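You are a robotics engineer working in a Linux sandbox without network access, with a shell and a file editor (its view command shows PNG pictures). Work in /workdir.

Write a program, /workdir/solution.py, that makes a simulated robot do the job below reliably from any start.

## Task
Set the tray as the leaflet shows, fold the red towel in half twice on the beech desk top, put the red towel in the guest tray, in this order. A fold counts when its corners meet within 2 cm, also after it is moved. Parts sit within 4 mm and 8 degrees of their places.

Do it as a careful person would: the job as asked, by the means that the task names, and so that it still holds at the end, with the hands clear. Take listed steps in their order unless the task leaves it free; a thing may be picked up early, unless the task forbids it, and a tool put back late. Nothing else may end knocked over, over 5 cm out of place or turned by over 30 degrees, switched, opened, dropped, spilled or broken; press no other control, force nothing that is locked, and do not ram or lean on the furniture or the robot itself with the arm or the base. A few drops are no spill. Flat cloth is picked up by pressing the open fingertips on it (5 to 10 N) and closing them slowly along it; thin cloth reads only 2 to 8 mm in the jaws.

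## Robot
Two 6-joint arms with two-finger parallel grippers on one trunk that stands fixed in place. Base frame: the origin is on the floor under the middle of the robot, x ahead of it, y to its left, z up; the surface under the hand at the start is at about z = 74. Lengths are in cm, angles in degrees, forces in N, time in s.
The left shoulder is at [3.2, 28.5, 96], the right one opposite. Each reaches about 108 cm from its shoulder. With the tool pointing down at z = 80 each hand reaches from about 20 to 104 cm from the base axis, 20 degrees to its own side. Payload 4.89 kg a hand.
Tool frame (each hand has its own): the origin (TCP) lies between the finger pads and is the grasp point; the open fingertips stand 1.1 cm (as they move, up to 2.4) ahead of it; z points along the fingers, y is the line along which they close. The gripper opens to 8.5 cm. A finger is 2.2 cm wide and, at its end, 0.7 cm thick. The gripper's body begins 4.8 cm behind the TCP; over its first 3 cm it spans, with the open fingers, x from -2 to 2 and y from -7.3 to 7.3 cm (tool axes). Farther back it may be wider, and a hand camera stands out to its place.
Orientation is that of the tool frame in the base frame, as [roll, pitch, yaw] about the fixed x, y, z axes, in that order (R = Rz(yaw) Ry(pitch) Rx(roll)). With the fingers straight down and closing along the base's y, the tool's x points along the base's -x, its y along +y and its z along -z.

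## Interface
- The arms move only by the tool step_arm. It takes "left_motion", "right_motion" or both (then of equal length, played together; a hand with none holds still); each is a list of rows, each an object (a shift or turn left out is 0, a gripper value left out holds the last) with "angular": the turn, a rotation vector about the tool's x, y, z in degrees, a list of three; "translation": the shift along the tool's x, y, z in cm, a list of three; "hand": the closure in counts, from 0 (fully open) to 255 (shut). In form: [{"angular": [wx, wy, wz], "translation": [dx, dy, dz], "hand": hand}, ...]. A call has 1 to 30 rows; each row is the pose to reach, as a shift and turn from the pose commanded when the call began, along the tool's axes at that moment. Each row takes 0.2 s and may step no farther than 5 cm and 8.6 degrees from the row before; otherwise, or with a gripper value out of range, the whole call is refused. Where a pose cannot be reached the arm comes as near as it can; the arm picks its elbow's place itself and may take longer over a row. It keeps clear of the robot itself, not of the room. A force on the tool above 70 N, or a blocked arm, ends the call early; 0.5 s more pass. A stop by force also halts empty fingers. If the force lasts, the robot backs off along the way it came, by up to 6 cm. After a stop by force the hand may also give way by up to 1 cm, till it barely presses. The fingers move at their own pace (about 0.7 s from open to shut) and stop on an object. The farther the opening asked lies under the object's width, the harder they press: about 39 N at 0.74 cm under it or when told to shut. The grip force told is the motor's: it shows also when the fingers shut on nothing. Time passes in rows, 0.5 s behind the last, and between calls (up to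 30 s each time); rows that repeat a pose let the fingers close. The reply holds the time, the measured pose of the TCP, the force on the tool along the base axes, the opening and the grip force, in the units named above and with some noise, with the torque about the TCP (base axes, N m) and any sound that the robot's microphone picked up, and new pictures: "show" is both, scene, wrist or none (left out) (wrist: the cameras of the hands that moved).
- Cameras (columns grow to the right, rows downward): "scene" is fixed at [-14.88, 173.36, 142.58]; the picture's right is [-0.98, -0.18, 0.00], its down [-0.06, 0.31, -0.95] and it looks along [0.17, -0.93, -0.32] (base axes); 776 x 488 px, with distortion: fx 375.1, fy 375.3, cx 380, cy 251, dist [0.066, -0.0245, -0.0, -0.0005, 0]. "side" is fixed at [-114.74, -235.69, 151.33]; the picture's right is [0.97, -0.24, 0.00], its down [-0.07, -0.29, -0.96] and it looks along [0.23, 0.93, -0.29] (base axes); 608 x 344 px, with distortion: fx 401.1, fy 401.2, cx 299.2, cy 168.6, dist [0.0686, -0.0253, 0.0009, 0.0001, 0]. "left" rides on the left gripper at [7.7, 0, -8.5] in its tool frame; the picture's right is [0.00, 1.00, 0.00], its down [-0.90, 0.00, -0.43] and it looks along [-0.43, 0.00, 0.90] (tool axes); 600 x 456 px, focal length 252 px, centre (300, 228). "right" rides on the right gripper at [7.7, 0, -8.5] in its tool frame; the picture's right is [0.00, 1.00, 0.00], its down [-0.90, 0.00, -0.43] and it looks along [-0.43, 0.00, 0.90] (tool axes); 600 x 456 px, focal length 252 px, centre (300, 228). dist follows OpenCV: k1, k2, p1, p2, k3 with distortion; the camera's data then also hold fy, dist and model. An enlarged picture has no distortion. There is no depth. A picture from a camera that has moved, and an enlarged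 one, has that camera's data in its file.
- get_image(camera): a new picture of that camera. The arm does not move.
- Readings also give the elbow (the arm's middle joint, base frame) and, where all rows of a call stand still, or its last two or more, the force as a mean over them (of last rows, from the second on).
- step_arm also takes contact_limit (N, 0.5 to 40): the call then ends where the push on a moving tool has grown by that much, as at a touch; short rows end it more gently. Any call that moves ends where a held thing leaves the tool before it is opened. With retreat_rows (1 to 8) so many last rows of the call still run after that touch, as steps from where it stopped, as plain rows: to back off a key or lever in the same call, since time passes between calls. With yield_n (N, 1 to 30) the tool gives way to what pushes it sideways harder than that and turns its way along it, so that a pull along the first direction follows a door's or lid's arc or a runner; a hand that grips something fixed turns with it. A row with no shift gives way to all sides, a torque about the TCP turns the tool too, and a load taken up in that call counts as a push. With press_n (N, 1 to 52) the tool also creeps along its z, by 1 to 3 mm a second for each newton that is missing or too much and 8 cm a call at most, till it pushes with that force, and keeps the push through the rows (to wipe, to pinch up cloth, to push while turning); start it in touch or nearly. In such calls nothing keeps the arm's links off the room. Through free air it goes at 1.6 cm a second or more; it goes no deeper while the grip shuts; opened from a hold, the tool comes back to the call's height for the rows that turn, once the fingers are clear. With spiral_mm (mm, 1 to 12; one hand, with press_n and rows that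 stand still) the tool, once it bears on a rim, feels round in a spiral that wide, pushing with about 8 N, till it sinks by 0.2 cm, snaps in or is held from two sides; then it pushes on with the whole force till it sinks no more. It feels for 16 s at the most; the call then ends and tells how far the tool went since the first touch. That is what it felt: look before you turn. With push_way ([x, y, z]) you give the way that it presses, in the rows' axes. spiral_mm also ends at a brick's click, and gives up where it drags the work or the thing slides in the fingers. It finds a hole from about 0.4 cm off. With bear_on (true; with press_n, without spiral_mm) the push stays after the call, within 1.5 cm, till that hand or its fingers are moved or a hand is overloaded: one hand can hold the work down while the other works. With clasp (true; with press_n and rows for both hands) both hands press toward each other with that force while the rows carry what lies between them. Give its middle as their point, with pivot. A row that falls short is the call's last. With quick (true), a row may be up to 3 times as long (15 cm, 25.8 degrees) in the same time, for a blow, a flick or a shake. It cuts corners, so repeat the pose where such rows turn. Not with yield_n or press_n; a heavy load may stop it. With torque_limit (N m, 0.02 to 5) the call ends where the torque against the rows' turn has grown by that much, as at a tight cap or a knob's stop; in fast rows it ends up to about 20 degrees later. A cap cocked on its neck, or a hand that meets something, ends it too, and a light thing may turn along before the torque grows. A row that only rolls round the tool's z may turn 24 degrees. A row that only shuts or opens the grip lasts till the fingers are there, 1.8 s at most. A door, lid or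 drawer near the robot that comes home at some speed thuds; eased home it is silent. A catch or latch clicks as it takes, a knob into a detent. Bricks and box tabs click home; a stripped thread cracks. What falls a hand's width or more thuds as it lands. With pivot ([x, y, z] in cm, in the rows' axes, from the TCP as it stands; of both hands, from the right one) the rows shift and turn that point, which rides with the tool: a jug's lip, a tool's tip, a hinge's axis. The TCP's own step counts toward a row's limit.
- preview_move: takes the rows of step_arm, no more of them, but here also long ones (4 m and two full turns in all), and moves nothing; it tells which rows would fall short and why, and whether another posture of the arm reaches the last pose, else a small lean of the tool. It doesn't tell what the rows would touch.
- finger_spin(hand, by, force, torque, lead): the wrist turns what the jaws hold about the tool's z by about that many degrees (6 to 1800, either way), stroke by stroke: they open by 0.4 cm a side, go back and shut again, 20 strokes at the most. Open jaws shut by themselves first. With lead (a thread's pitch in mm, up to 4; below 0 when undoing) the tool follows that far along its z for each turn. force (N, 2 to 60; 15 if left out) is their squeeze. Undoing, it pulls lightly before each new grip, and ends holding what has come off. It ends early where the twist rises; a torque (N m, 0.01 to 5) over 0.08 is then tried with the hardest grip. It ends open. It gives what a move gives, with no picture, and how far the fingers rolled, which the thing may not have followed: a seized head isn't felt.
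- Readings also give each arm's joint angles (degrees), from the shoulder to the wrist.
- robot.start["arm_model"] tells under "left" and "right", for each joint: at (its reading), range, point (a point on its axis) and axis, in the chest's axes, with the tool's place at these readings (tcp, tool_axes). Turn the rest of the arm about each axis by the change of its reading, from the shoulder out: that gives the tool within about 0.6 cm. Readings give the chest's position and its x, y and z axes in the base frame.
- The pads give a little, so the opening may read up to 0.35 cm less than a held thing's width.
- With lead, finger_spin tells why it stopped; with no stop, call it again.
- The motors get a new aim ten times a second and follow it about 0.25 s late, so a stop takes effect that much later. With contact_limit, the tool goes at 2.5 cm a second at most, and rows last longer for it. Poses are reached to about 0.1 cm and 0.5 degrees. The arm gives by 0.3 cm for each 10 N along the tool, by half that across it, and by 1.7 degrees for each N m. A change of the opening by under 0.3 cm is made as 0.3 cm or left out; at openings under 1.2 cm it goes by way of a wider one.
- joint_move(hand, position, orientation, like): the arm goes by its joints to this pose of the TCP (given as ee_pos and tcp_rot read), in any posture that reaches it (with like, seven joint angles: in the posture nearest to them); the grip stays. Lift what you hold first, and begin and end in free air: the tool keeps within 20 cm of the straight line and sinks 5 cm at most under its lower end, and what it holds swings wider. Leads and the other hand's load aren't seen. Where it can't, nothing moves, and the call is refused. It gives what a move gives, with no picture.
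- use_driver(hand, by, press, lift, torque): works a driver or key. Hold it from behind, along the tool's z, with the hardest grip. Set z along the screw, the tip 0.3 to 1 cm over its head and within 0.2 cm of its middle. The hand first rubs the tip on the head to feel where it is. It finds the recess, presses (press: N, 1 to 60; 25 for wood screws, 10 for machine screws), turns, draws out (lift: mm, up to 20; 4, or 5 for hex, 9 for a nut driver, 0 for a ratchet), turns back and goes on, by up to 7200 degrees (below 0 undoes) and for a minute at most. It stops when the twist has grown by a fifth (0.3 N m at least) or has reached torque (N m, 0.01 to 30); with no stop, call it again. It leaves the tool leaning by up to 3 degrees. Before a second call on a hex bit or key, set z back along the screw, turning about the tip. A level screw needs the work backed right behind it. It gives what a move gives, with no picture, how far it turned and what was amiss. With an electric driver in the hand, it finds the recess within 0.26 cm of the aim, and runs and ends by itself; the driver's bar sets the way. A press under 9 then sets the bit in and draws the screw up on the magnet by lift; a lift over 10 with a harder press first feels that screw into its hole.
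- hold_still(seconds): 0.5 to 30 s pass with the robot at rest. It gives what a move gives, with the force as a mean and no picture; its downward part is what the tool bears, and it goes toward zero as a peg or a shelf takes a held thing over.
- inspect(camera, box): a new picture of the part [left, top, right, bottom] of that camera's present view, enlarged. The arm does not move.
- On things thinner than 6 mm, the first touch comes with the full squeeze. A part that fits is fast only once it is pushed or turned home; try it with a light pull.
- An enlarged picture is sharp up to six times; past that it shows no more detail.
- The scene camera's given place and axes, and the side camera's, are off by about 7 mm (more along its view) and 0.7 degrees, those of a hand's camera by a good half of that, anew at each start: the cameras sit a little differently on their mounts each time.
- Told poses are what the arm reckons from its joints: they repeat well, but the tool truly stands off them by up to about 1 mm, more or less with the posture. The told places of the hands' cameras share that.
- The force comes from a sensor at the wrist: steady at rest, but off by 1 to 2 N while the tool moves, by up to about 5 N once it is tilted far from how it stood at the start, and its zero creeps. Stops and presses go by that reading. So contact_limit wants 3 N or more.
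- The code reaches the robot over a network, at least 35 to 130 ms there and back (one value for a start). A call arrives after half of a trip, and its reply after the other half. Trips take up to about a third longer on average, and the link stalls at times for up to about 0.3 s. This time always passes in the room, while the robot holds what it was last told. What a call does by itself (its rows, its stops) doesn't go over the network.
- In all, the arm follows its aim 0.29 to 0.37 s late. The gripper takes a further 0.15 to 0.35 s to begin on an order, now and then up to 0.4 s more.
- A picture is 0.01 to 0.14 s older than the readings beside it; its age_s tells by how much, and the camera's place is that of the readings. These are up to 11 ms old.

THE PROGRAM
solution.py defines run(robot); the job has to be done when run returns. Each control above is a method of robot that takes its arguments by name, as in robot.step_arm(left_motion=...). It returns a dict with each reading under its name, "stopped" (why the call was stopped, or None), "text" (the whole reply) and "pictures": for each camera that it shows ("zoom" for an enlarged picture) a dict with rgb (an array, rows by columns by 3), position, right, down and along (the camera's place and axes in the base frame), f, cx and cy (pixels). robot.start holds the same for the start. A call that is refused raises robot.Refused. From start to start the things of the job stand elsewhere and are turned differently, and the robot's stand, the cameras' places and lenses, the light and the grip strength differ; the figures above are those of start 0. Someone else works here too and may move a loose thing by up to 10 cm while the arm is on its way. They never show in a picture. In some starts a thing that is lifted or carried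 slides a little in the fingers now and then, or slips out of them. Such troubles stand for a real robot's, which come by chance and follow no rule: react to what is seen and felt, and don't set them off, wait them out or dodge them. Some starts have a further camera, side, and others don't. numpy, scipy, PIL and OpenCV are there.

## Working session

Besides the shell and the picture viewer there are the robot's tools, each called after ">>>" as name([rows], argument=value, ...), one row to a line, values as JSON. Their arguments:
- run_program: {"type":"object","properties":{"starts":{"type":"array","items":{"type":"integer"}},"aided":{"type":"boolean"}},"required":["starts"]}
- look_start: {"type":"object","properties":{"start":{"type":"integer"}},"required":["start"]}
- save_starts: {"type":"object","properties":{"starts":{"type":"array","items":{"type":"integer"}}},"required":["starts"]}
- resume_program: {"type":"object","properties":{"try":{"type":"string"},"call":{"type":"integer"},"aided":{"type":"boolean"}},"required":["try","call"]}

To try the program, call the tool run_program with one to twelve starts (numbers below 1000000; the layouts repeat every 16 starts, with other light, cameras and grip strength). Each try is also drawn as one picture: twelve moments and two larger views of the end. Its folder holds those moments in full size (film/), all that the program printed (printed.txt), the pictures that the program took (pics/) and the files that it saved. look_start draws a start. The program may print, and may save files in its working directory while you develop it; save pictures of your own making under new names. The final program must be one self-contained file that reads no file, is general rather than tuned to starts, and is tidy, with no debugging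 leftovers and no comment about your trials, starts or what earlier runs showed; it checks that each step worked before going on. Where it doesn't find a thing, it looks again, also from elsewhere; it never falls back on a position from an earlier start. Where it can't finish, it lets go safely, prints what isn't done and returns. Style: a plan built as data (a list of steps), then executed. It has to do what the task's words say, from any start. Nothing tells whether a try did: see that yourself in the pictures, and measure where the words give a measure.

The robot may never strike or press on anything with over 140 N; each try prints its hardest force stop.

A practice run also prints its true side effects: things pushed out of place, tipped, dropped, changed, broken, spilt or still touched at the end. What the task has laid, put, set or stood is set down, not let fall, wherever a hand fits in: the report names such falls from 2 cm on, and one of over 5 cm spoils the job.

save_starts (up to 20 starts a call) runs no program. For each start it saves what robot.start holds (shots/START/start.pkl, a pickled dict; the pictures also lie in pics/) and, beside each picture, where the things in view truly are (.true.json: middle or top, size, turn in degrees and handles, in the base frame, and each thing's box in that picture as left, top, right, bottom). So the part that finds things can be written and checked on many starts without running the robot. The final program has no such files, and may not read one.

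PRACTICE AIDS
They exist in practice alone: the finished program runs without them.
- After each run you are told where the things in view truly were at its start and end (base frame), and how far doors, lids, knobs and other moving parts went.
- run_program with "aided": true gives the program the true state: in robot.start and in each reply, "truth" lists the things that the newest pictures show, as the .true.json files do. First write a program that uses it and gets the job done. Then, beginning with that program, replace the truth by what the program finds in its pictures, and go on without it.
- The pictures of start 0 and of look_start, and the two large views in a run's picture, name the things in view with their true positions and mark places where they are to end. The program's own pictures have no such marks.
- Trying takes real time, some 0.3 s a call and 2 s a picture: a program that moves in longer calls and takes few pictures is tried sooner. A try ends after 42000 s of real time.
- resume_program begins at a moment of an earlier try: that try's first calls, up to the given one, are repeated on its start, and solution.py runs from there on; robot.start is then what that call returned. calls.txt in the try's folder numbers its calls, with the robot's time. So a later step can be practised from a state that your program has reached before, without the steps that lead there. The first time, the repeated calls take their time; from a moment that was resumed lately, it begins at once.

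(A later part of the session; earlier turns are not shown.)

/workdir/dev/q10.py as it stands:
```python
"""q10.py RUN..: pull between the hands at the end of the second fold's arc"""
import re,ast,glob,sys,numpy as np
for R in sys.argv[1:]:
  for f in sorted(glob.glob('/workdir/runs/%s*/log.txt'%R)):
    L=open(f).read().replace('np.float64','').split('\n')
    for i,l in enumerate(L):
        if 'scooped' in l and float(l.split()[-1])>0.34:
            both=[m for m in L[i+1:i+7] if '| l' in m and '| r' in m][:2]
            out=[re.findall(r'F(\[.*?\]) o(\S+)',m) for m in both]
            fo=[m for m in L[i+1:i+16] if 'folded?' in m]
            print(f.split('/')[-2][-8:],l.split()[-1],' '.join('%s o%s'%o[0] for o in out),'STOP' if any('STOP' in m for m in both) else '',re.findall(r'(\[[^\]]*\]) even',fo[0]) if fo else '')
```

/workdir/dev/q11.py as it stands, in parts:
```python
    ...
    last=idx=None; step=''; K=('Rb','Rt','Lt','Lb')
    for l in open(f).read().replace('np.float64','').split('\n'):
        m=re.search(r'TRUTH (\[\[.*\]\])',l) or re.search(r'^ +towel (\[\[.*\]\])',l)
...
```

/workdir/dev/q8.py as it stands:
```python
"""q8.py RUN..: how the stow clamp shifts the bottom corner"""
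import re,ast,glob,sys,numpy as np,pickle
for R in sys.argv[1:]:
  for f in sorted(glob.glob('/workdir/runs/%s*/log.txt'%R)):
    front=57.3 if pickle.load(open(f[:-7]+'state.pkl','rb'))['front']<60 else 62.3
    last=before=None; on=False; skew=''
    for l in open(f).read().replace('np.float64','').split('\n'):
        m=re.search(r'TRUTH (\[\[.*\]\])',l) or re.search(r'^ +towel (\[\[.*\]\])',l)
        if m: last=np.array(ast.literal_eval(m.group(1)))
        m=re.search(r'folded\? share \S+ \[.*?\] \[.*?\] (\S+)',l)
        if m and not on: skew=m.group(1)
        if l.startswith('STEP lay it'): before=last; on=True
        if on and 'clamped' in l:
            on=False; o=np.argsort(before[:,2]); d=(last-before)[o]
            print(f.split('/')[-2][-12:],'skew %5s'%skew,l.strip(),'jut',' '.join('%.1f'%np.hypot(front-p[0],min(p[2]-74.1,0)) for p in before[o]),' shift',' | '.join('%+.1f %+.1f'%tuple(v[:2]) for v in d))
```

>>> run_program(starts=[189,191,195,204,192,193,194,196,199,200,201,202], aided=true)

```text
start 189: the program ran to its end; ended at 873 s after 331 calls; force stops 0; side effects: none; picture: runs/065_start189/film.png
truly, at the start (base frame, cm): clay cup middle [84.1, -1.3, 77.6], turned 124.0 degrees; tea strainer middle [72.6, 2.6, 76.4], turned -61.0 degrees; clay lid middle [72.5, -18.4, 75.5], turned 6.0 degrees; sugar pot middle [83.2, -11.5, 76.8], turned 102.0 degrees; red towel middle [77.0, 26.1, 75.9], its own corners [[69.7, 25.3, 74.3], [73.7, 16.1, 74.1], [89.7, 36.4, 74.1], [72.5, 31.1, 74.7]], 31% lying open; beech desk top top [87.8, -1.0, 74.0], turned -90.0 degrees; guest tray top [74.0, -35.5, 74.5], turned -90.0 degrees; guest tray middle [79.6, -35.5, 75.0], turned -90.0 degrees
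truly, at the end (base frame, cm): clay cup middle [92.1, -40.0, 78.1], turned 74.0 degrees; tea strainer middle [92.0, -39.9, 80.1], turned -62.0 degrees; clay lid middle [92.1, -39.9, 83.4], turned 6.0 degrees; sugar pot middle [92.0, -30.4, 77.3], turned 105.0 degrees; red towel middle [74.3, -35.9, 75.2], its own corners [[64.5, -29.5, 75.3], [64.6, -29.8, 75.0], [64.4, -30.2, 74.8], [64.5, -30.0, 74.6]], 24% lying open; beech desk top top [87.8, -1.0, 74.0], turned -90.0 degrees; guest tray top [74.0, -35.5, 74.5], turned -90.0 degrees; guest tray middle [79.6, -35.5, 75.0], turned -90.0 degrees
once more: the right hand was stopped: stopped in row 4 (right hand): the held thing left the tool; the commanded pose is now the measured one
once more: the right hand was stopped: stopped in row 5 (right hand): the held thing left the tool; the commanded pose is now the measured one

start 191: the program ran to its end; ended at 416 s after 170 calls; force stops 0; side effects: none; picture: runs/065_start191/film.png
truly, at the start (base frame, cm): clay cup middle [91.0, -3.0, 77.6], turned -171.0 degrees; tea strainer middle [77.9, -11.0, 76.4], turned -62.0 degrees; clay lid middle [81.6, 0.2, 75.5], turned 166.0 degrees; sugar pot middle [86.2, -14.9, 76.8], turned 110.0 degrees; red towel middle [87.2, 31.9, 75.6], its own corners [[81.0, 31.4, 74.8], [84.6, 22.3, 74.1], [100.3, 44.0, 74.1], [87.1, 48.8, 74.1]], 37% lying open; beech desk top top [92.8, 4.0, 74.0], turned -90.0 degrees; guest tray top [79.0, -30.5, 74.5], turned -90.0 degrees; guest tray middle [84.6, -30.5, 75.0], turned -90.0 degrees
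truly, at the end (base frame, cm): clay cup middle [97.1, -35.1, 78.1], turned -171.0 degrees; tea strainer middle [97.1, -35.1, 80.1], turned -62.0 degrees; clay lid middle [97.2, -35.2, 83.4], turned 165.0 degrees; sugar pot middle [97.1, -25.5, 77.3], turned 115.0 degrees; red towel middle [79.2, -30.7, 75.3], its own corners [[69.5, -25.0, 74.8], [69.3, -24.6, 74.6], [69.4, -24.7, 75.2], [69.4, -24.9, 75.0]], 26% lying open; beech desk top top [92.8, 4.0, 74.0], turned -90.0 degrees; guest tray top [79.0, -30.5, 74.5], turned -90.0 degrees; guest tray middle [84.6, -30.5, 75.0], turned -90.0 degrees

start 195: the program ran to its end; ended at 528 s after 206 calls; force stops 0; side effects: none; picture: runs/065_start195/film.png
truly, at the start (base frame, cm): clay cup middle [82.2, -17.9, 77.6], turned -1.0 degrees; tea strainer middle [72.3, -5.4, 76.4], turned -6.0 degrees; clay lid middle [65.8, -24.4, 75.5], turned 88.0 degrees; sugar pot middle [87.5, -24.8, 76.8], turned 178.0 degrees; red towel middle [78.1, 27.8, 75.8], its own corners [[70.7, 29.1, 74.1], [73.6, 19.3, 74.1], [90.2, 36.5, 74.1], [80.0, 42.7, 74.2]], 33% lying open; beech desk top top [87.8, -6.0, 74.0], turned -90.0 degrees; guest tray top [74.0, -40.5, 74.5], turned -90.0 degrees; guest tray middle [79.6, -40.5, 75.0], turned -90.0 degrees
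truly, at the end (base frame, cm): clay cup middle [92.2, -44.9, 78.1], turned 3.0 degrees; tea strainer middle [92.1, -44.8, 80.1], turned -6.0 degrees; clay lid middle [92.1, -44.9, 83.4], turned 88.0 degrees; sugar pot middle [92.1, -35.4, 77.3], turned -177.0 degrees; red towel middle [73.6, -40.6, 75.0], its own corners [[64.3, -33.9, 75.2], [64.0, -34.8, 74.9], [64.0, -35.2, 74.8], [63.6, -34.8, 74.6]], 27% lying open; beech desk top top [87.8, -6.0, 74.0], turned -90.0 degrees; guest tray top [74.0, -40.5, 74.5], turned -90.0 degrees; guest tray middle [79.6, -40.5, 75.0], turned -90.0 degrees

start 204: the program ran to its end; ended at 562 s after 210 calls; force stops 0; side effects: none; picture: runs/065_start204/film.png
truly, at the start (base frame, cm): clay cup middle [82.0, -17.1, 77.6], turned -37.0 degrees; tea strainer middle [90.6, -7.4, 76.4], turned -94.0 degrees; clay lid middle [72.0, -10.8, 75.5], turned 74.0 degrees; sugar pot middle [64.0, -23.6, 76.8], turned -155.0 degrees; red towel middle [78.2, 21.3, 76.1], its own corners [[72.0, 18.8, 74.1], [78.0, 11.3, 74.1], [82.8, 35.0, 74.1], [69.2, 23.8, 74.1]], 29% lying open; beech desk top top [87.8, -6.0, 74.0], turned -90.0 degrees; guest tray top [74.0, -40.5, 74.5], turned -90.0 degrees; guest tray middle [79.6, -40.5, 75.0], turned -90.0 degrees
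truly, at the end (base frame, cm): clay cup middle [92.2, -45.0, 78.1], turned -37.0 degrees; tea strainer middle [92.1, -45.0, 80.1], turned -94.0 degrees; clay lid middle [92.1, -45.1, 83.4], turned 74.0 degrees; sugar pot middle [92.1, -35.6, 77.3], turned -148.0 degrees; red towel middle [73.6, -41.8, 75.4], its own corners [[64.1, -37.7, 74.6], [64.6, -35.1, 75.5], [64.9, -34.7, 75.9], [65.3, -34.2, 75.9]], 25% lying open; beech desk top top [87.8, -6.0, 74.0], turned -90.0 degrees; guest tray top [74.0, -40.5, 74.5], turned -90.0 degrees; guest tray middle [79.6, -40.5, 75.0], turned -90.0 degrees

start 192: the program ran to its end; ended at 427 s after 168 calls; force stops 0; side effects: none; picture: runs/065_start192/film.png
truly, at the start (base frame, cm): clay cup middle [91.3, -11.0, 77.6], turned -79.0 degrees; tea strainer middle [79.3, -21.8, 76.4], turned -10.0 degrees; clay lid middle [60.8, -13.8, 75.5], turned -113.0 degrees; sugar pot middle [68.9, -14.8, 76.8], turned -89.0 degrees; red towel middle [72.8, 24.8, 75.5], its own corners [[66.2, 23.9, 74.1], [69.5, 15.1, 74.1], [86.0, 35.7, 74.1], [71.0, 42.4, 74.1]], 42% lying open; beech desk top top [87.8, -6.0, 74.0], turned -90.0 degrees; guest tray top [74.0, -40.5, 74.5], turned -90.0 degrees; guest tray middle [79.6, -40.5, 75.0], turned -90.0 degrees
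truly, at the end (base frame, cm): clay cup middle [92.1, -44.9, 78.1], turned -78.0 degrees; tea strainer middle [92.0, -45.0, 80.1], turned -11.0 degrees; clay lid middle [92.0, -45.1, 83.4], turned -116.0 degrees; sugar pot middle [92.1, -35.4, 77.3], turned -83.0 degrees; red towel middle [73.9, -40.3, 75.1], its own corners [[64.0, -34.1, 74.9], [63.8, -34.5, 74.6], [64.6, -34.3, 75.2], [64.2, -34.5, 75.1]], 25% lying open; beech desk top top [87.8, -6.0, 74.0], turned -90.0 degrees; guest tray top [74.0, -40.5, 74.5], turned -90.0 degrees; guest tray middle [79.6, -40.5, 75.0], turned -90.0 degrees

start 193: the program ran to its end; ended at 510 s after 202 calls; force stops 0; side effects: none; picture: runs/065_start193/film.png
truly, at the start (base frame, cm): clay cup middle [71.5, -27.1, 77.6], turned 155.0 degrees; tea strainer middle [82.7, -26.7, 76.4], turned -173.0 degrees; clay lid middle [64.7, -17.9, 75.5], turned 22.0 degrees; sugar pot middle [87.7, -17.9, 76.8], turned -62.0 degrees; red towel middle [80.9, 11.9, 75.8], its own corners [[72.4, 11.2, 75.2], [78.4, 2.6, 74.1], [93.9, 21.7, 74.1], [77.5, 28.7, 74.1]], 42% lying open; beech desk top top [87.8, -11.0, 74.0], turned -90.0 degrees; guest tray top [74.0, -45.5, 74.5], turned -90.0 degrees; guest tray middle [79.6, -45.5, 75.0], turned -90.0 degrees
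truly, at the end (base frame, cm): clay cup middle [92.1, -50.0, 78.1], turned 152.0 degrees; tea strainer middle [92.1, -50.0, 80.1], turned 80.0 degrees; clay lid middle [92.1, -49.9, 83.4], turned 22.0 degrees; sugar pot middle [92.1, -40.4, 77.3], turned -57.0 degrees; red towel middle [74.0, -45.8, 75.2], its own corners [[64.5, -39.7, 74.8], [64.1, -40.3, 74.6], [64.7, -39.5, 75.1], [64.3, -39.7, 75.0]], 24% lying open; beech desk top top [87.8, -11.0, 74.0], turned -90.0 degrees; guest tray top [74.0, -45.5, 74.5], turned -90.0 degrees; guest tray middle [79.6, -45.5, 75.0], turned -90.0 degrees
once more: the clay cup is not where it was
once more: the right hand was stopped: stopped in row 6 (right hand): the held thing left the tool; the commanded pose is now the measured one

start 194: the program ran to its end; ended at 438 s after 174 calls; force stops 0; side effects: none; picture: runs/065_start194/film.png
truly, at the start (base frame, cm): clay cup middle [92.0, -15.7, 77.6], turned 84.0 degrees; tea strainer middle [73.7, -0.6, 76.4], turned 70.0 degrees; clay lid middle [74.0, -18.0, 75.5], turned 50.0 degrees; sugar pot middle [88.1, -7.7, 76.8], turned 123.0 degrees; red towel middle [75.7, 28.5, 75.7], its own corners [[67.7, 24.5, 74.1], [75.7, 18.7, 74.1], [79.2, 41.4, 74.1], [66.3, 33.5, 74.1]], 32% lying open; beech desk top top [87.8, -1.0, 74.0], turned -90.0 degrees; guest tray top [74.0, -35.5, 74.5], turned -90.0 degrees; guest tray middle [79.6, -35.5, 75.0], turned -90.0 degrees
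truly, at the end (base frame, cm): clay cup middle [92.1, -40.1, 78.1], turned 94.0 degrees; tea strainer middle [92.0, -40.1, 80.1], turned 70.0 degrees; clay lid middle [92.1, -40.0, 83.4], turned 50.0 degrees; sugar pot middle [92.0, -30.5, 77.3], turned 128.0 degrees; red towel middle [73.8, -35.7, 75.2], its own corners [[63.7, -29.9, 74.8], [63.8, -29.9, 74.6], [64.1, -29.4, 75.8], [64.3, -29.7, 74.9]], 26% lying open; beech desk top top [87.8, -1.0, 74.0], turned -90.0 degrees; guest tray top [74.0, -35.5, 74.5], turned -90.0 degrees; guest tray middle [79.6, -35.5, 75.0], turned -90.0 degrees
once more: the tea strainer is not where it was

start 196: the program ran to its end; ended at 803 s after 304 calls; force stops 0; side effects: none; picture: runs/065_start196/film.png
truly, at the start (base frame, cm): clay cup middle [89.7, -16.5, 77.6], turned 9.0 degrees; tea strainer middle [76.1, -21.8, 76.4], turned -131.0 degrees; clay lid middle [64.5, -9.8, 75.5], turned 168.0 degrees; sugar pot middle [78.2, -13.1, 76.8], turned -149.0 degrees; red towel middle [78.2, 17.1, 75.7], its own corners [[71.7, 15.3, 74.1], [76.5, 7.4, 74.1], [88.9, 26.3, 74.1], [73.6, 33.4, 74.1]], 36% lying open; beech desk top top [87.8, -6.0, 74.0], turned -90.0 degrees; guest tray top [74.0, -40.5, 74.5], turned -90.0 degrees; guest tray middle [79.6, -40.5, 75.0], turned -90.0 degrees
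truly, at the end (base frame, cm): clay cup middle [92.1, -45.0, 78.1], turned 11.0 degrees; tea strainer middle [92.1, -45.1, 80.1], turned -151.0 degrees; clay lid middle [92.2, -45.1, 83.4], turned 168.0 degrees; sugar pot middle [92.0, -35.6, 77.3], turned -147.0 degrees; red towel middle [74.4, -40.3, 75.2], its own corners [[65.6, -35.4, 74.8], [65.5, -35.1, 74.6], [64.9, -33.4, 74.6], [65.8, -33.3, 75.0]], 26% lying open; beech desk top top [87.8, -6.0, 74.0], turned -90.0 degrees; guest tray top [74.0, -40.5, 74.5], turned -90.0 degrees; guest tray middle [79.6, -40.5, 75.0], turned -90.0 degrees
setback in 'spread the towel out': the towel is not in the left hand

start 199: the program ran to its end; ended at 371 s after 153 calls; force stops 0; side effects: none; picture: runs/065_start199/film.png
truly, at the start (base frame, cm): clay cup middle [77.9, -9.0, 77.6], turned 172.0 degrees; tea strainer middle [74.5, 1.7, 76.4], turned -169.0 degrees; clay lid middle [67.6, -20.4, 75.5], turned 95.0 degrees; sugar pot middle [86.2, -10.3, 76.8], turned 37.0 degrees; red towel middle [77.7, 31.7, 75.9], its own corners [[68.5, 29.3, 74.4], [75.3, 21.2, 74.1], [89.0, 43.5, 74.1], [72.0, 47.5, 74.1]], 37% lying open; beech desk top top [87.8, -1.0, 74.0], turned -90.0 degrees; guest tray top [74.0, -35.5, 74.5], turned -90.0 degrees; guest tray middle [79.6, -35.5, 75.0], turned -90.0 degrees
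truly, at the end (base frame, cm): clay cup middle [92.0, -40.1, 78.1], turned 171.0 degrees; tea strainer middle [92.0, -40.1, 80.1], turned -169.0 degrees; clay lid middle [92.1, -40.2, 83.4], turned 95.0 degrees; sugar pot middle [92.0, -30.5, 77.3], turned 42.0 degrees; red towel middle [74.3, -35.9, 75.3], its own corners [[64.2, -29.5, 75.1], [64.5, -30.5, 75.5], [64.7, -30.3, 75.6], [65.0, -29.7, 75.7]], 25% lying open; beech desk top top [87.8, -1.0, 74.0], turned -90.0 degrees; guest tray top [74.0, -35.5, 74.5], turned -90.0 degrees; guest tray middle [79.6, -35.5, 75.0], turned -90.0 degrees

start 200: the program ran to its end; ended at 666 s after 277 calls; force stops 0; side effects: none; picture: runs/065_start200/film.png
truly, at the start (base frame, cm): clay cup middle [91.0, -14.1, 77.6], turned 165.0 degrees; tea strainer middle [88.6, -4.5, 76.4], turned 30.0 degrees; clay lid middle [71.3, -16.0, 75.5], turned 136.0 degrees; sugar pot middle [73.3, 2.0, 76.8], turned 103.0 degrees; red towel middle [74.4, 28.1, 75.7], its own corners [[67.5, 28.3, 74.1], [70.7, 19.8, 74.1], [87.4, 37.3, 74.1], [75.8, 44.7, 74.1]], 36% lying open; beech desk top top [87.8, -1.0, 74.0], turned -90.0 degrees; guest tray top [74.0, -35.5, 74.5], turned -90.0 degrees; guest tray middle [79.6, -35.5, 75.0], turned -90.0 degrees
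truly, at the end (base frame, cm): clay cup middle [92.1, -39.9, 78.1], turned -176.0 degrees; tea strainer middle [92.1, -39.9, 80.1], turned 48.0 degrees; clay lid middle [92.1, -40.0, 83.4], turned 136.0 degrees; sugar pot middle [92.1, -30.4, 77.3], turned 108.0 degrees; red towel middle [73.7, -35.5, 75.2], its own corners [[63.6, -29.7, 74.8], [63.8, -29.8, 74.6], [64.2, -29.7, 75.4], [64.0, -29.8, 75.2]], 25% lying open; beech desk top top [87.8, -1.0, 74.0], turned -90.0 degrees; guest tray top [74.0, -35.5, 74.5], turned -90.0 degrees; guest tray middle [79.6, -35.5, 75.0], turned -90.0 degrees
once more: the right hand was stopped: stopped in row 6 (right hand): the held thing left the tool; the commanded pose is now the measured one

start 201: the program ran to its end; ended at 459 s after 185 calls; force stops 0; side effects: none; picture: runs/065_start201/film.png
truly, at the start (base frame, cm): clay cup middle [91.6, -14.2, 77.6], turned 56.0 degrees; tea strainer middle [82.6, -15.1, 76.4], turned -84.0 degrees; clay lid middle [78.0, -4.6, 75.5], turned -129.0 degrees; sugar pot middle [77.2, -24.0, 76.8], turned -35.0 degrees; red towel middle [81.0, 28.8, 75.7], its own corners [[74.4, 28.1, 74.1], [77.7, 18.9, 74.1], [90.4, 40.5, 74.1], [75.4, 32.6, 74.9]], 30% lying open; beech desk top top [87.8, -6.0, 74.0], turned -90.0 degrees; guest tray top [74.0, -40.5, 74.5], turned -90.0 degrees; guest tray middle [79.6, -40.5, 75.0], turned -90.0 degrees
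truly, at the end (base frame, cm): clay cup middle [92.1, -44.9, 78.1], turned 56.0 degrees; tea strainer middle [92.0, -44.9, 80.1], turned -84.0 degrees; clay lid middle [92.1, -44.9, 83.4], turned -129.0 degrees; sugar pot middle [92.1, -35.5, 77.3], turned -30.0 degrees; red towel middle [73.8, -41.0, 75.3], its own corners [[64.6, -34.0, 74.6], [64.6, -34.6, 74.8], [64.5, -34.9, 74.9], [64.7, -34.5, 75.0]], 24% lying open; beech desk top top [87.8, -6.0, 74.0], turned -90.0 degrees; guest tray top [74.0, -40.5, 74.5], turned -90.0 degrees; guest tray middle [79.6, -40.5, 75.0], turned -90.0 degrees

start 202: the program ran to its end; ended at 624 s after 256 calls; force stops 0; side effects: none; picture: runs/065_start202/film.png
truly, at the start (base frame, cm): clay cup middle [79.5, -14.2, 77.6], turned -123.0 degrees; tea strainer middle [90.8, -11.9, 76.4], turned -154.0 degrees; clay lid middle [67.1, -9.8, 75.5], turned 21.0 degrees; sugar pot middle [75.7, -23.7, 76.8], turned 76.0 degrees; red towel middle [81.2, 21.5, 75.9], its own corners [[73.9, 20.5, 74.2], [78.0, 11.7, 74.1], [95.3, 33.2, 74.1], [76.6, 25.1, 74.6]], 32% lying open; beech desk top top [87.8, -6.0, 74.0], turned -90.0 degrees; guest tray top [74.0, -40.5, 74.5], turned -90.0 degrees; guest tray middle [79.6, -40.5, 75.0], turned -90.0 degrees
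truly, at the end (base frame, cm): clay cup middle [91.8, -45.1, 78.1], turned -122.0 degrees; tea strainer middle [91.7, -45.0, 80.1], turned 68.0 degrees; clay lid middle [91.8, -45.1, 83.4], turned 21.0 degrees; sugar pot middle [91.8, -35.5, 77.3], turned 79.0 degrees; red towel middle [73.6, -40.5, 75.1], its own corners [[63.8, -34.8, 74.9], [63.5, -35.0, 74.6], [63.7, -34.7, 75.2], [63.5, -34.9, 75.0]], 26% lying open; beech desk top top [87.8, -6.0, 74.0], turned -90.0 degrees; guest tray top [73.7, -40.6, 74.5], turned -90.0 degrees; guest tray middle [79.3, -40.5, 75.0], turned -90.0 degrees
once more: the right hand was stopped: stopped in row 4 (right hand): the held thing left the tool; the commanded pose is now the measured one
once more: the right hand was stopped: stopped in row 3 (right hand): the held thing left the tool; the commanded pose is now the measured one
```

```bash
cd /workdir; python dev/q4.py 065; python dev/q8.py 065; python dev/q10.py 065; python dev/q11.py 065; python dev/q7.py 065
```

```text
065_start189 z0 Rb 0.2 Rt 0.0 Lt 0.0 Lb 0.1 | F2 1.4 xy 0.9 x -1.8 z -0.3 +0.1 +0.3 +0.8 | END 0.9 xy 0.7 z 0.0 0.2 0.4 0.7
065_start191 z0 Rb 0.2 Rt 1.2 Lt 0.7 Lb 0.0 | F2 1.3 xy 0.7 x -2.3 z -0.6 +0.1 +0.3 +0.5 | END 0.6 xy 0.4 z 0.0 0.2 0.4 0.6
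065_start192 z0 Rb 0.1 Rt 0.4 Lt 0.0 Lb 0.0 | F2 1.5 xy 0.6 x -1.9 z -0.6 +0.0 +0.2 +0.8 | END 1.0 xy 0.8 z 0.0 0.3 0.5 0.6
065_start193 z0 Rb 0.0 Rt 0.2 Lt 0.0 Lb 0.0 | F2 0.8 xy 0.4 x -1.4 z +0.0 +0.3 +0.5 +0.7 | END 1.1 xy 1.0 z 0.0 0.2 0.4 0.5
065_start194 z0 Rb 0.2 Rt 0.6 Lt 0.1 Lb 0.4 | F2 1.6 xy 0.9 x -1.8 z -0.4 +0.0 +0.0 +0.9 | END 1.3 xy 0.6 z 0.0 0.2 0.3 1.2
065_start195 z0 Rb 0.2 Rt 0.0 Lt 0.0 Lb 0.1 | F2 2.1 xy 1.6 x -1.9 z -1.0 -0.1 +0.1 +0.3 | END 1.4 xy 1.3 z 0.0 0.2 0.3 0.6
065_start196 z0 Rb 1.1 Rt 0.0 Lt 0.0 Lb 0.0 | F2 2.2 xy 2.1 x -2.2 z -1.2 -0.4 -0.2 -0.3 | END 2.1 xy 2.1 z 0.0 0.2 0.4 0.0
065_start199 z0 Rb 0.6 Rt 0.0 Lt 0.0 Lb 0.0 | F2 2.2 xy 1.0 x -1.6 z -1.5 +0.0 +0.2 +0.5 | END 1.1 xy 1.0 z 0.5 0.9 1.0 1.1
065_start200 z0 Rb 1.0 Rt 0.5 Lt 0.0 Lb 0.2 | F2 1.3 xy 0.5 x -1.9 z -0.8 -0.1 +0.3 +0.5 | END 0.9 xy 0.6 z 0.0 0.2 0.6 0.8
065_start201 z0 Rb 0.0 Rt 0.0 Lt 0.0 Lb 0.0 | F2 0.8 xy 0.6 x -1.9 z -0.1 +0.1 +0.3 +0.6 | END 1.0 xy 0.9 z 0.0 0.2 0.3 0.4
065_start202 z0 Rb 0.0 Rt 0.3 Lt 0.0 Lb 0.4 | F2 1.6 xy 0.6 x -1.8 z -0.6 +0.0 +0.1 +0.9 | END 0.7 xy 0.4 z 0.0 0.3 0.4 0.6
065_start204 z0 Rb 0.0 Rt 0.0 Lt 0.4 Lb 0.0 | F2 1.2 xy 1.0 x -2.6 z -1.7 -0.7 -0.7 -0.8 | END 3.9 xy 3.7 z 0.0 0.9 1.3 1.3
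065_start189 skew   2.2 clamped [0.4] jut 1.8 1.7 2.0 2.5  shift +0.0 +0.1 | +0.1 +0.0 | +0.0 +0.0 | +0.2 +0.0
065_start191 skew   2.9 clamped [0.4] jut 2.4 2.0 2.2 2.2  shift +0.1 +0.1 | +0.1 +0.0 | +0.1 +0.0 | +0.1 +0.0
065_start192 skew   3.3 clamped [0.41] jut 2.0 2.1 2.3 2.3  shift +0.0 +0.0 | +0.1 +0.0 | +0.1 +0.0 | +0.1 -0.1
065_start193 skew   3.0 clamped [0.39] jut 1.4 1.6 1.7 1.8  shift +0.2 +0.1 | +0.1 +0.1 | +0.2 +0.0 | +0.2 +0.0
065_start194 skew   1.1 clamped [0.4] jut 1.8 1.9 2.3 2.6  shift +0.0 +0.0 | +0.1 +0.0 | +0.0 +0.0 | +0.1 +0.0
065_start195 skew   1.4 clamped [0.44] jut 2.1 2.1 2.5 3.5  shift -0.2 +0.1 | +0.1 +0.1 | +0.1 +0.0 | +0.1 +0.0
065_start196 skew  -4.4 clamped [0.55] jut 2.5 2.0 3.8 3.9  shift -0.2 -0.1 | +0.0 +0.1 | -0.5 -0.5 | -0.5 -0.5
065_start199 skew   2.6 clamped [0.45] jut 2.2 1.9 1.9 2.5  shift -0.5 +0.0 | +0.2 +0.0 | +0.2 -0.1 | +0.1 -0.1
065_start200 skew   3.1 clamped [0.44] jut 2.1 2.2 2.3 2.1  shift -0.1 +0.0 | +0.1 +0.0 | +0.1 -0.1 | +0.1 +0.0
065_start201 skew   2.7 clamped [0.4] jut 1.9 1.7 1.5 1.7  shift +0.1 +0.1 | +0.2 -0.1 | +0.1 +0.0 | +0.0 +0.0
065_start202 skew   2.2 clamped [0.4] jut 1.9 2.1 2.3 2.4  shift +0.0 +0.0 | +0.1 -0.1 | +0.2 -0.1 | +0.1 -0.1
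065_start204 skew   4.8 clamped [0.72] jut 3.1 3.3 2.3 2.6  shift +2.1 +0.6 | -0.8 +0.4 | -0.4 +0.2 | -0.7 +0.2
start189 0.4 [-0.7, 0.3, -0.5] o0.16 [-6.7, -1.0, 0.5] o0.20  ['[14.  13.9 19.5 19.5]']
start191 0.58 [-5.6, -0.8, 0.4] o0.58 [-13.1, -5.5, -1.5] o0.61  ['[13.9 13.2 19.  19.1]']
start192 0.65 [-7.6, -0.2, 0.1] o0.65 [-19.2, -7.0, -1.6] o0.68  ['[13.5 13.5 19.2 19.1]']
start193 0.57 [-3.6, -0.1, 0.4] o0.57 [-11.3, -4.6, -0.8] o0.65  ['[13.7 13.3 19.1 19. ]']
start194 0.36 [-4.6, -0.6, 0.8] o0.20 [-6.8, -3.1, 1.1] o0.20  ['[13.5 13.8 19.3 19. ]']
start195 0.41 [0.2, 0.5, 0.6] o0.18 [-5.6, -2.4, 1.2] o0.18  ['[14.  14.7 19.3 19.4]']
start196 0.36 [-0.9, -0.3, -0.3] o0.20 [-8.7, -5.0, -0.5] o0.24  ['[13.3 13.9 20.7 19.6]']
start199 1.23 [-1.0, 0.7, 0.0] o1.23 [-7.0, -2.7, -0.8] o1.23  ['[14.3 14.  19.5 19.1]']
start200 0.64 [-1.7, 0.1, 0.2] o0.60 [-8.1, -3.8, -1.3] o0.68  ['[13.7 13.2 19.  19.1]']
start201 0.75 [-5.6, -0.8, 0.7] o0.33 [-10.2, -5.2, -0.7] o0.33  ['[14.  13.6 19.5 19.1]']
start202 0.97 [-2.9, 0.3, -0.1] o0.92 [-14.2, -5.6, -1.9] o0.97  ['[13.5 13.4 19.2 19.1]']
start204 0.35   
F2 12
   Rb median [ 0.15 -0.2  -0.65] sd [0.25 0.28 0.34]
   Lt median [-0.2  0.   0.2] sd [0.5  0.26 0.1 ]
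   Lb median [-0.45 -0.05  0.5 ] sd [0.56 0.39 0.29]
END 12
   Rb median [-0.2  0.1 -0.2] sd [0.22 0.87 0.19]
   Lt median [0.2  0.15 0.2 ] sd [0.25 0.62 0.1 ]
   Lb median [0.25 0.4  0.35] sd [0.38 0.6  0.27]
z 0.2 diag +0.4 top -0.00 low +0.53 diff +0.53 065_start200L
z 0.4 diag +0.3 top +0.13 low +0.50 diff +0.37 065_start202L
z 0.4 diag +0.5 top +0.13 low +0.34 diff +0.21 065_start194L
z 0.6 diag +0.4 top +0.34 low +1.07 diff +0.73 065_start199R
z 0.7 diag -0.1 top +0.17 low +1.06 diff +0.89 065_start196R
z 0.8 diag -0.4 top +0.17 low +0.88 diff +0.71 065_start201R
z 0.8 diag +0.1 top +0.18 low +1.24 diff +1.06 065_start196R
z 0.9 diag -0.3 top +0.14 low +1.52 diff +1.38 065_start201L
z 0.9 diag -0.2 top +0.18 low +1.06 diff +0.88 065_start200L
z 0.9 diag -0.1 top +0.00 low +1.05 diff +1.05 065_start200R
z 1.0 diag -0.4 top -0.18 low +0.97 diff +1.15 065_start200R
z 1.0 diag -0.2 top +0.35 low +1.24 diff +0.89 065_start200L
z 1.1 diag +0.1 top +0.30 low +1.75 diff +1.45 065_start196R
z 1.2 diag +0.1 top +0.16 low +1.74 diff +1.58 065_start196R
38 flat: 19 [-0.13 -0.14 -0.01] [0.16 0.21 0.15]
```

```bash
cd /workdir && n=$(grep -n "STEP fold it in half$" runs/065_start204/log.txt | head -1 | cut -d: -f1); tail -n +$n runs/065_start204/log.txt | sed 's/np.float64//g' | cut -c1-190 | grep -v "^#.*inspect"
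```

```text
STEP fold it in half
#141 1019s step_arm t=389.0 | l12 [64.12, 23.53, 77.18] [-179.8, -0.3, 178.2] F[-0.3, 0.0, 0.7] o4.00 g0 | r12 [62.91, -9.0, 77.11] [-180.0, -0.2, 178.2] F[-0.3, -0.3, -0.6] o3.97 g0 show=wr
   touch left [64.1 23.5] changed 0.02
   touch right [63. -9.] changed 0.01
#142 1022s step_arm t=390.6 | l4 [64.09, 23.55, 76.42] [-180.0, -0.1, 178.2] F[-1.2, 0.1, 5.3] o4.00 g0 | r4 [62.94, -9.03, 76.42] [-179.8, 0.0, 178.2] F[-3.8, -0.7, 10.7] o4.00 g1 press_n=7
#143 1029s step_arm t=392.6 | l6 [59.38, 22.35, 76.44] [-180.0, 0.3, 180.0] F[2.1, 0.3, 6.1] o4.03 g1 | r6 [59.49, -10.31, 76.4] [179.9, 0.2, 179.9] F[1.8, 0.6, 6.9] o4.00 g1 press_n=6.0
#144 1033s step_arm t=394.3 | l5 [59.3, 22.28, 85.12] [-179.8, 0.1, 180.0] F[-0.5, 0.5, -0.2] o4.00 g0 | r5 [59.33, -10.27, 85.09] [179.9, -0.2, 179.8] F[-1.1, -0.3, -1.6] o3.97 g0 
#145 1035s step_arm t=397.1 | l10 [68.36, 5.93, 112.05] [180.0, -0.2, -180.0] F[0.2, 0.3, 0.7] o8.51 g0 | r10 [61.9, -42.04, 102.08] [179.9, -0.1, 179.9] F[-1.0, 0.1, -1.4] o8.51 g0 show=wri
      towel [[82.3, -14.1, 74.1], [55.4, -13.6, 72.7], [55.5, 25.9, 72.6], [82.6, 25.5, 74.1]] 0.97 74.6
   TRUTH [[82.3,-14.1,74.1],[55.4,-13.6,72.7],[55.5,25.9,72.6],[82.6,25.5,74.1]] sides 26.9 27.1 / 39.6 39.5 diag 48.2 47.7 all 48.17
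   corners [array([54.43, 25.75]), array([ 54.47, -13.5 ])] stripe -0.42
#147 1039s step_arm t=401.4 | l17 [51.61, 22.88, 75.22] [107.1, 0.0, 108.0] F[-2.2, -0.7, 0.7] o5.52 g0 | r17 [51.51, -10.66, 75.19] [-107.1, -0.1, -108.1] F[-0.4, -1.7, -3.3] o5.52 g0 show=
#148 1041s step_arm t=402.7 | l3 [55.36, 24.19, 75.21] [107.1, 0.0, 108.0] F[-2.0, -0.6, 0.6] o5.52 g0 | r3 [55.3, -11.91, 75.15] [-107.1, -0.2, -108.1] F[-1.2, -1.5, -3.5] o5.52 g0 show=wri
#149 1046s step_arm t=404.9 | l7 [54.52, 23.84, 77.42] [107.1, 0.0, 108.0] F[-2.3, -0.9, 0.5] o5.52 g0 | r7 [54.56, -11.61, 77.29] [-107.0, -0.2, -108.1] F[-1.1, -1.4, -4.2] o5.52 g0 show=wr
      towel [[82.3, -14.1, 74.1], [54.6, -13.2, 74.3], [54.9, 25.5, 75.1], [82.6, 25.5, 74.1]] 0.98 75.4
#150 1053s step_arm t=407.5 | l9 [53.65, 23.6, 75.53] [107.1, 0.0, 108.0] F[-1.8, -1.8, 0.9] o1.57 g0 | r9 [53.68, -11.32, 75.53] [-107.0, -0.1, -108.1] F[-0.2, -2.2, -3.6] o1.60 g0 
#151 1057s step_arm t=408.8 | l3 [54.39, 23.82, 75.53] [107.1, 0.0, 108.0] F[-2.5, -1.3, 0.7] o1.57 g0 | r3 [54.38, -11.62, 75.51] [-107.0, -0.1, -108.1] F[-1.6, -1.6, -3.3] o1.60 g0 show=wr
      towel [[82.3, -14.1, 74.1], [54.7, -13.4, 74.4], [55.3, 25.7, 75.0], [82.6, 25.5, 74.1]] 0.99 75.5
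#152 1061s step_arm t=410.4 | l1 [54.37, 23.84, 75.25] [107.1, 0.0, 108.0] F[-2.4, -1.7, 1.4] o1.20 g0 | r1 [54.38, -11.6, 75.19] [-107.0, -0.1, -108.1] F[-0.9, -1.2, -3.5] o1.28 g0 
#153 1068s step_arm t=412.6 | l2 [54.37, 23.84, 75.26] [107.1, 0.0, 108.0] F[-2.3, -1.4, 1.6] o0.19 g34 | r2 [54.37, -11.61, 75.2] [-107.0, -0.1, -107.6] F[-1.4, -1.8, -3.2] o0.19 g34 show=w
      towel [[82.3, -14.1, 74.1], [54.7, -13.4, 74.9], [56.0, 25.9, 74.6], [82.6, 25.5, 74.1]] 0.99 75.1
   clamped [0.19, 0.19]
#154 1078s step_arm t=414.9 | l8 [60.93, 23.68, 90.84] [138.8, -13.8, 101.7] F[-1.0, -1.3, -0.2] o0.16 g34 | r8 [60.84, -11.58, 90.8] [-138.5, -13.3, -101.7] F[-0.9, -0.9, -2.6] o0.19 g34 sh
      towel [[80.5, -14.2, 74.1], [61.1, -13.4, 90.5], [62.0, 25.8, 89.6], [81.1, 24.7, 74.1]] 0.74 90.5
#155 1092s step_arm t=418.1 | l12 [52.0, 28.12, 104.85] [169.3, -18.0, 93.1] F[0.6, -0.5, -0.1] o0.16 g34 | r12 [52.01, -7.14, 104.9] [-169.5, -17.7, -93.3] F[-1.2, -0.1, -2.3] o0.19 g34 sho
      towel [[53.2, -10.3, 76.9], [52.1, -8.9, 104.6], [52.3, 30.2, 103.3], [54.7, 28.9, 75.7]] 0.13 104.6
#156 1110s step_arm t=422.3 | l17 [79.47, 28.1, 77.84] [-180.0, -18.2, 90.2] F[0.5, -0.7, 0.0] o0.16 g33 | r17 [79.45, -7.05, 77.82] [-179.7, -18.0, -90.2] F[-2.0, -0.8, -1.5] o0.19 g34 show
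      towel [[55.5, -10.9, 73.2], [79.4, -8.9, 77.5], [79.5, 30.2, 76.2], [55.3, 28.8, 70.9]] 0.94 77.5
#157 1119s step_arm t=424.4 | l7 [67.95, 28.06, 85.32] [169.5, -17.8, 93.1] F[0.0, -1.0, -0.2] o0.16 g34 | r7 [68.04, -7.08, 85.38] [-169.7, -17.8, -93.1] F[-1.7, -0.1, -1.8] o0.19 g34 show=
      towel [[55.6, -10.8, 73.0], [68.1, -8.9, 85.1], [68.2, 30.2, 83.7], [55.4, 28.7, 70.7]] 0.62 85.1
   tails [26.5 26.5] [array([-1.71, -1.38]), array([ 0.02, -1.25])]
#158 1131s step_arm t=427.1 | l8 [81.12, 28.1, 77.86] [-180.0, -17.9, 90.1] F[-0.1, -0.3, 0.0] o0.16 g34 | r8 [79.47, -7.12, 77.87] [-179.9, -18.1, -90.1] F[-1.8, 0.0, -1.6] o0.19 g34 show=w
      towel [[55.4, -10.0, 73.2], [79.5, -8.9, 77.5], [81.1, 30.2, 76.2], [55.2, 29.8, 73.2]] 0.97 77.5
#159 1140s step_arm t=429.4 | l8 [68.0, 28.12, 85.33] [169.6, -17.6, 93.1] F[0.2, -0.8, -0.1] o0.16 g34 | r8 [68.04, -7.12, 85.37] [-169.5, -17.7, -93.1] F[-0.8, -0.5, -1.5] o0.19 g34 show=w
      towel [[55.5, -9.8, 72.9], [68.1, -8.9, 85.1], [68.3, 30.2, 83.7], [55.3, 29.8, 73.1]] 0.63 85.1
   tails [28.2 26.5] [array([ 0.21, -0.63]), array([ 0.03, -0.37])]
#160 1158s step_arm t=433.1 | l14 [55.45, 27.6, 76.79] [133.5, -12.5, 103.0] F[-0.6, -0.8, 0.9] o0.16 g34 | r14 [55.23, -7.56, 76.84] [-133.8, -12.5, -102.9] F[-0.1, -1.2, -2.0] o0.19 g34 sh
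      towel [[53.8, -9.6, 73.3], [55.5, -9.4, 76.5], [56.5, 29.7, 75.6], [55.2, 29.6, 73.2]] 0.51 76.5
#161 1165s step_arm t=435.1 | l6 [56.77, 27.67, 77.87] [133.6, -12.5, 102.9] F[-1.4, -1.8, -0.1] o3.55 g0 | r6 [56.59, -7.67, 77.98] [-133.8, -12.5, -102.8] F[-1.1, -1.9, -2.9] o3.47 g0 
#162 1170s step_arm t=438.0 | l11 [51.33, 25.2, 88.87] [133.6, -12.5, 102.9] F[-0.8, -1.5, -0.1] o3.55 g0 | r11 [51.08, -5.16, 88.92] [-133.8, -12.5, -102.8] F[-0.1, -1.8, -2.9] o3.47 g0 sho
      towel [[54.6, -9.6, 72.0], [54.9, -9.2, 73.4], [56.2, 29.7, 74.8], [55.2, 29.6, 73.2]] 0.51 75.7
#163 1173s step_arm t=441.6 | l14 [62.99, 9.94, 112.02] [179.9, 0.1, 179.8] F[0.0, 0.1, -0.5] o8.51 g0 | r14 [61.97, -41.97, 102.07] [-180.0, -0.1, -179.9] F[-0.6, 0.5, -1.6] o8.51 g0 show=w
   TRUTH [[54.6,-9.6,72.0],[54.9,-9.2,73.4],[56.2,29.7,74.8],[55.2,29.6,73.2]] sides 1.5 1.9 / 39.2 38.9 diag 39.4 38.8 all 39.43
   folded? share 0.504 [61.5  9.8] [13.7 39.5] -2.6 [13.7 12.5 40.3 39.5] even 0.63
   half left top 12.62 jut 1.37
   half right top 12.94 jut 2.69
STEP fold it in half again
   corners [array([55.88, 29.62]), array([54.56, -9.75])]
#165 1177s step_arm t=446.7 | r21 [51.97, 28.07, 75.15] [-106.8, 0.0, -90.0] F[0.1, -1.6, -2.7] o5.52 g0 show=wrist
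#166 1179s step_arm t=448.0 | r3 [55.71, 28.03, 75.13] [-106.8, 0.0, -90.0] F[-1.1, -1.7, -3.3] o5.52 g0 show=wrist
#167 1184s step_arm t=450.2 | r7 [54.86, 28.04, 77.37] [-106.8, 0.0, -90.0] F[0.4, -1.3, -3.9] o5.52 g0 show=wrist
      towel [[54.6, -9.6, 72.0], [54.9, -9.2, 73.4], [56.2, 29.7, 74.9], [55.0, 29.5, 74.5]] 0.51 75.7
#168 1186s step_arm t=451.1 | r1 [54.85, 28.05, 77.25] [-106.8, 0.0, -90.0] F[0.3, -1.5, -3.7] o5.52 g0 
#169 1189s step_arm t=452.5 | r3 [55.69, 28.01, 77.26] [-106.8, 0.0, -90.0] F[-0.4, -1.1, -2.6] o5.52 g0 show=wrist
      towel [[54.6, -9.6, 72.0], [54.9, -9.2, 73.4], [56.3, 29.7, 75.0], [55.1, 29.6, 74.6]] 0.51 75.7
#170 1195s step_arm t=455.2 | r10 [54.68, 28.0, 75.28] [-107.2, -0.1, -90.0] F[0.1, -1.6, -2.9] o1.28 g0 
#171 1201s step_arm t=456.9 | r2 [54.67, 27.99, 75.31] [-107.2, -0.1, -90.0] F[-0.3, -1.6, -1.3] o0.24 g34 show=wrist
      towel [[54.6, -9.6, 72.0], [54.9, -9.2, 73.4], [56.3, 29.8, 74.8], [55.1, 29.5, 75.1]] 0.51 75.7
   clamped [0.24]
#172 1212s step_arm t=459.9 | l11 [67.3, 28.49, 77.18] [-177.3, 0.1, 179.8] F[-0.1, 0.1, -0.1] o4.00 g0 show=wrist
   touch left [67.3 28.4] changed 0.03
#173 1218s step_arm t=461.5 | l4 [67.28, 28.48, 76.4] [-177.4, 0.1, 179.9] F[-1.7, 0.5, 7.6] o4.00 g1 press_n=7.0
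#174 1227s step_arm t=463.7 | l7 [67.31, 27.25, 76.6] [-177.1, 0.2, 179.8] F[-1.1, 2.9, 7.8] o1.20 g0 press_n=7.0
#175 1252s step_arm t=469.6 | l2 [67.23, 27.13, 76.61] [-177.0, 0.2, 179.8] F[-2.0, 1.4, 7.4] o0.35 g7 press_n=7.0
   scooped 0.35
#176 1262s step_arm t=471.8 | l7 [67.33, 28.38, 76.36] [-176.7, 0.2, 180.0] F[0.0, -2.0, 5.5] o4.03 g0 press_n=7.0
#177 1267s step_arm t=473.1 | l3 [67.26, 28.5, 80.12] [-176.9, 0.2, 180.0] F[-0.2, 0.2, 0.0] o3.97 g0 
#178 1274s step_arm t=475.1 | l6 [67.32, 28.65, 77.21] [-175.8, -0.2, 180.0] F[-0.1, 0.8, 0.7] o3.97 g0 show=wrist
      towel [[54.5, -9.1, 72.4], [55.0, -8.7, 73.5], [56.3, 29.8, 74.8], [55.1, 29.5, 75.1]] 0.51 75.8
   touch left [67.3 28.4] changed 0.02
#179 1280s step_arm t=476.7 | l4 [67.28, 28.53, 76.46] [-175.9, -0.2, 180.0] F[-0.5, 1.6, 3.3] o4.00 g0 press_n=7.0
#180 1286s step_arm t=478.2 | l4 [67.28, 28.52, 76.45] [-176.1, -0.1, 180.0] F[-1.9, 1.4, 7.7] o4.00 g1 press_n=7.0
#181 1295s step_arm t=480.4 | l7 [67.31, 27.37, 76.6] [-175.9, 0.0, -179.8] F[-0.9, 2.5, 6.6] o1.15 g1 press_n=7.0
#182 1324s step_arm t=486.3 | l2 [67.27, 27.26, 76.59] [-175.8, 0.0, -179.9] F[-1.2, -0.1, 7.3] o0.32 g12 press_n=7.0
   scooped 0.32
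#183 1334s step_arm t=488.4 | l7 [67.31, 28.47, 76.31] [-175.6, 0.1, -179.9] F[0.3, -1.8, 3.9] o4.13 g0 press_n=7.0
#184 1338s step_arm t=489.8 | l3 [67.29, 28.58, 80.1] [-175.8, 0.0, -179.9] F[0.2, -0.1, -0.5] o4.08 g0 
#185 1345s step_arm t=491.7 | l6 [67.31, 28.71, 77.2] [-174.1, -0.2, -179.9] F[0.0, 0.0, 0.5] o4.03 g0 show=wrist
      towel [[54.5, -9.1, 72.4], [55.1, -8.6, 73.6], [56.3, 29.8, 74.8], [55.1, 29.5, 75.1]] 0.51 76.0
   touch left [67.3 28.4] changed 0.03
#186 1350s step_arm t=493.3 | l4 [67.24, 28.64, 76.51] [-174.4, -0.2, -179.8] F[-4.8, 1.0, 8.3] o4.08 g0 press_n=7.0
#187 1358s step_arm t=495.4 | l7 [67.25, 27.33, 76.57] [-174.2, -0.3, -179.9] F[-1.1, 3.2, 7.0] o1.15 g1 press_n=7.0
#188 1384s step_arm t=501.4 | l2 [67.23, 27.24, 76.58] [-174.1, -0.3, -180.0] F[-1.8, 0.6, 7.7] o0.32 g6 press_n=7.0
   scooped 0.32
#189 1399s step_arm t=504.9 | l14 [67.05, 10.7, 88.06] [-179.9, -3.9, -179.9] F[-0.7, 0.6, 0.4] o0.29 g5 | r14 [54.08, 10.05, 88.41] [-179.9, 65.1, 179.9] F[0.2, -0.7, -3.7] o0.24 g34 
#190 1414s step_arm t=508.5 | l14 [66.6, -5.73, 78.08] [-179.9, -8.1, -180.0] F[-4.4, -1.5, -0.1] o0.29 g6 | r14 [53.9, -7.89, 76.84] [125.2, -0.2, 89.9] F[4.5, 1.4, -0.2] o0.29 g33 
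#191 1422s step_arm t=510.2 | l5 [66.77, -7.12, 78.43] [179.8, -8.1, -179.9] F[0.1, 0.5, 0.0] o3.04 g0 
#192 1429s step_arm t=512.2 | l6 [66.75, -8.67, 84.45] [179.8, -8.1, -179.9] F[0.4, 0.6, -0.4] o3.04 g0 
#193 1436s step_arm t=514.1 | r6 [54.92, -7.93, 78.12] [125.3, -0.1, 89.8] F[-0.6, -1.0, -2.0] o3.47 g0 
#194 1442s step_arm t=517.0 | r11 [48.93, -7.94, 89.12] [125.3, -0.1, 89.8] F[0.2, -0.9, -2.7] o3.47 g0 show=wrist
      towel [[54.7, -10.6, 72.4], [55.1, -10.1, 73.4], [54.8, -10.0, 73.4], [54.1, -10.0, 73.3]] 0.25 76.8
#195 1445s step_arm t=521.0 | l16 [62.1, 42.08, 102.12] [-179.8, -0.1, 180.0] F[0.1, -0.1, 0.2] o8.48 g0 | r16 [61.47, -1.76, 111.95] [179.9, 0.1, -179.8] F[-1.1, -0.3, -2.1] o8.51 g0 show=w
   TRUTH [[54.7,-10.6,72.4],[55.1,-10.1,73.4],[54.8,-10.0,73.4],[54.1,-10.0,73.3]] sides 1.2 0.7 / 1.2 0.3 diag 1.2 1.0 all 1.24
   folded? share 0.238 [59.8  0.1] [13.3 19.2] 4.8 [13.3 13.7 19.2 19. ] even 0.60
STEP lay it in the tray
   tray [ 74.25 -40.  ] guess [ 74.  -40.3] score 0.83
#197 1449s step_arm t=526.3 | r22 [51.57, -10.84, 75.24] [-107.1, -0.1, -65.1] F[0.8, -0.9, -2.0] o5.52 g0 show=wrist
#198 1452s step_arm t=527.9 | r4 [55.31, -9.14, 75.15] [-107.0, -0.1, -65.1] F[1.3, -0.8, -2.3] o5.52 g0 show=wrist
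      towel [[55.8, -10.1, 72.3], [55.0, -10.1, 73.5], [54.7, -10.0, 73.5], [54.0, -9.9, 73.5]] 0.25 76.8
#199 1458s step_arm t=530.0 | r7 [54.8, -9.34, 77.36] [-107.1, -0.1, -65.1] F[1.3, -1.1, -2.8] o5.52 g0 show=wrist
      towel [[56.7, -10.1, 73.8], [54.7, -10.0, 74.9], [54.3, -9.9, 75.1], [53.5, -9.7, 75.2]] 0.26 76.8
#200 1461s step_arm t=531.0 | r1 [54.82, -9.35, 77.27] [-107.1, -0.1, -65.1] F[0.8, -1.3, -2.3] o5.52 g0 
#201 1464s step_arm t=532.3 | r3 [55.21, -9.12, 77.26] [-107.1, -0.1, -65.1] F[0.6, -1.3, -2.1] o5.52 g0 show=wrist
      towel [[56.7, -10.0, 73.5], [54.9, -9.9, 74.7], [54.4, -9.9, 75.0], [53.6, -9.7, 75.2]] 0.25 76.9
#202 1473s step_arm t=535.1 | r10 [54.32, -9.59, 75.26] [-107.1, 0.2, -65.1] F[-0.1, -0.4, -1.2] o1.28 g0 
#203 1495s step_arm t=541.0 | r2 [54.19, -9.58, 75.26] [-107.2, 0.3, -65.0] F[-2.8, 0.0, -2.1] o0.72 g13 show=wrist
      towel [[56.8, -10.0, 73.6], [54.7, -9.9, 74.9], [54.1, -9.8, 75.2], [53.3, -9.6, 75.3]] 0.26 76.7
   clamped [0.72]
#204 1510s step_arm t=545.1 | r17 [65.22, -12.12, 100.64] [-158.2, -30.6, -60.5] F[-0.6, -0.9, -2.3] o0.48 g5 show=wrist
      towel [[67.4, -14.3, 99.1], [65.4, -12.6, 100.6], [65.1, -12.1, 100.7], [64.6, -11.6, 100.9]] 0.12 100.9
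#205 1527s step_arm t=549.1 | r16 [85.24, -43.28, 101.04] [-152.9, -41.0, -131.0] F[-3.7, -0.9, -4.1] o0.48 g5 show=wrist
      towel [[84.1, -46.3, 100.1], [84.9, -43.6, 101.1], [85.3, -43.1, 101.1], [85.6, -42.7, 101.2]] 0.1 101.2
#206 1549s step_arm t=553.5 | r18 [65.62, -35.07, 77.46] [-130.2, -32.7, -145.2] F[-2.4, -1.2, -3.8] o0.51 g6 show=wrist
      towel [[64.7, -38.2, 76.7], [65.3, -35.4, 77.4], [65.6, -34.9, 77.5], [65.8, -34.5, 77.7]] 0.24 78.1
#207 1559s step_arm t=555.4 | r6 [66.85, -35.66, 78.53] [-130.2, -32.6, -145.3] F[-3.6, -1.5, -4.7] o3.47 g0 
#208 1567s step_arm t=558.3 | r11 [65.76, -29.78, 89.5] [-130.2, -32.6, -145.2] F[-3.7, -1.1, -5.1] o3.47 g0 show=wrist
      towel [[64.1, -37.7, 74.6], [64.6, -35.1, 75.5], [64.9, -34.7, 75.9], [65.3, -34.2, 75.9]] 0.25 77.8
#209 1570s step_arm t=561.5 | l12 [62.12, 42.03, 102.11] [-179.9, -0.2, 179.9] F[-0.3, 0.5, -0.1] o8.48 g0 | r12 [74.24, -40.01, 112.05] [179.9, 0.2, -179.9] F[-0.3, 0.2, -1.1] o8.51 g0 show
   TRUTH [[64.1,-37.7,74.6],[64.6,-35.1,75.5],[64.9,-34.7,75.9],[65.3,-34.2,75.9]] sides 2.8 0.6 / 3.9 0.6 diag 3.4 1.2 all 3.92
   tray [ 74.25 -40.5 ] guess [ 74.2 -40. ] score 0.80
   stowed? [10.25  9.5 ]
   folded? share 0.265 [ 73.7 -41.7] [19.3 14.7] -4.8 [19.3 18.8 14.9 15.2] even 0.58
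```

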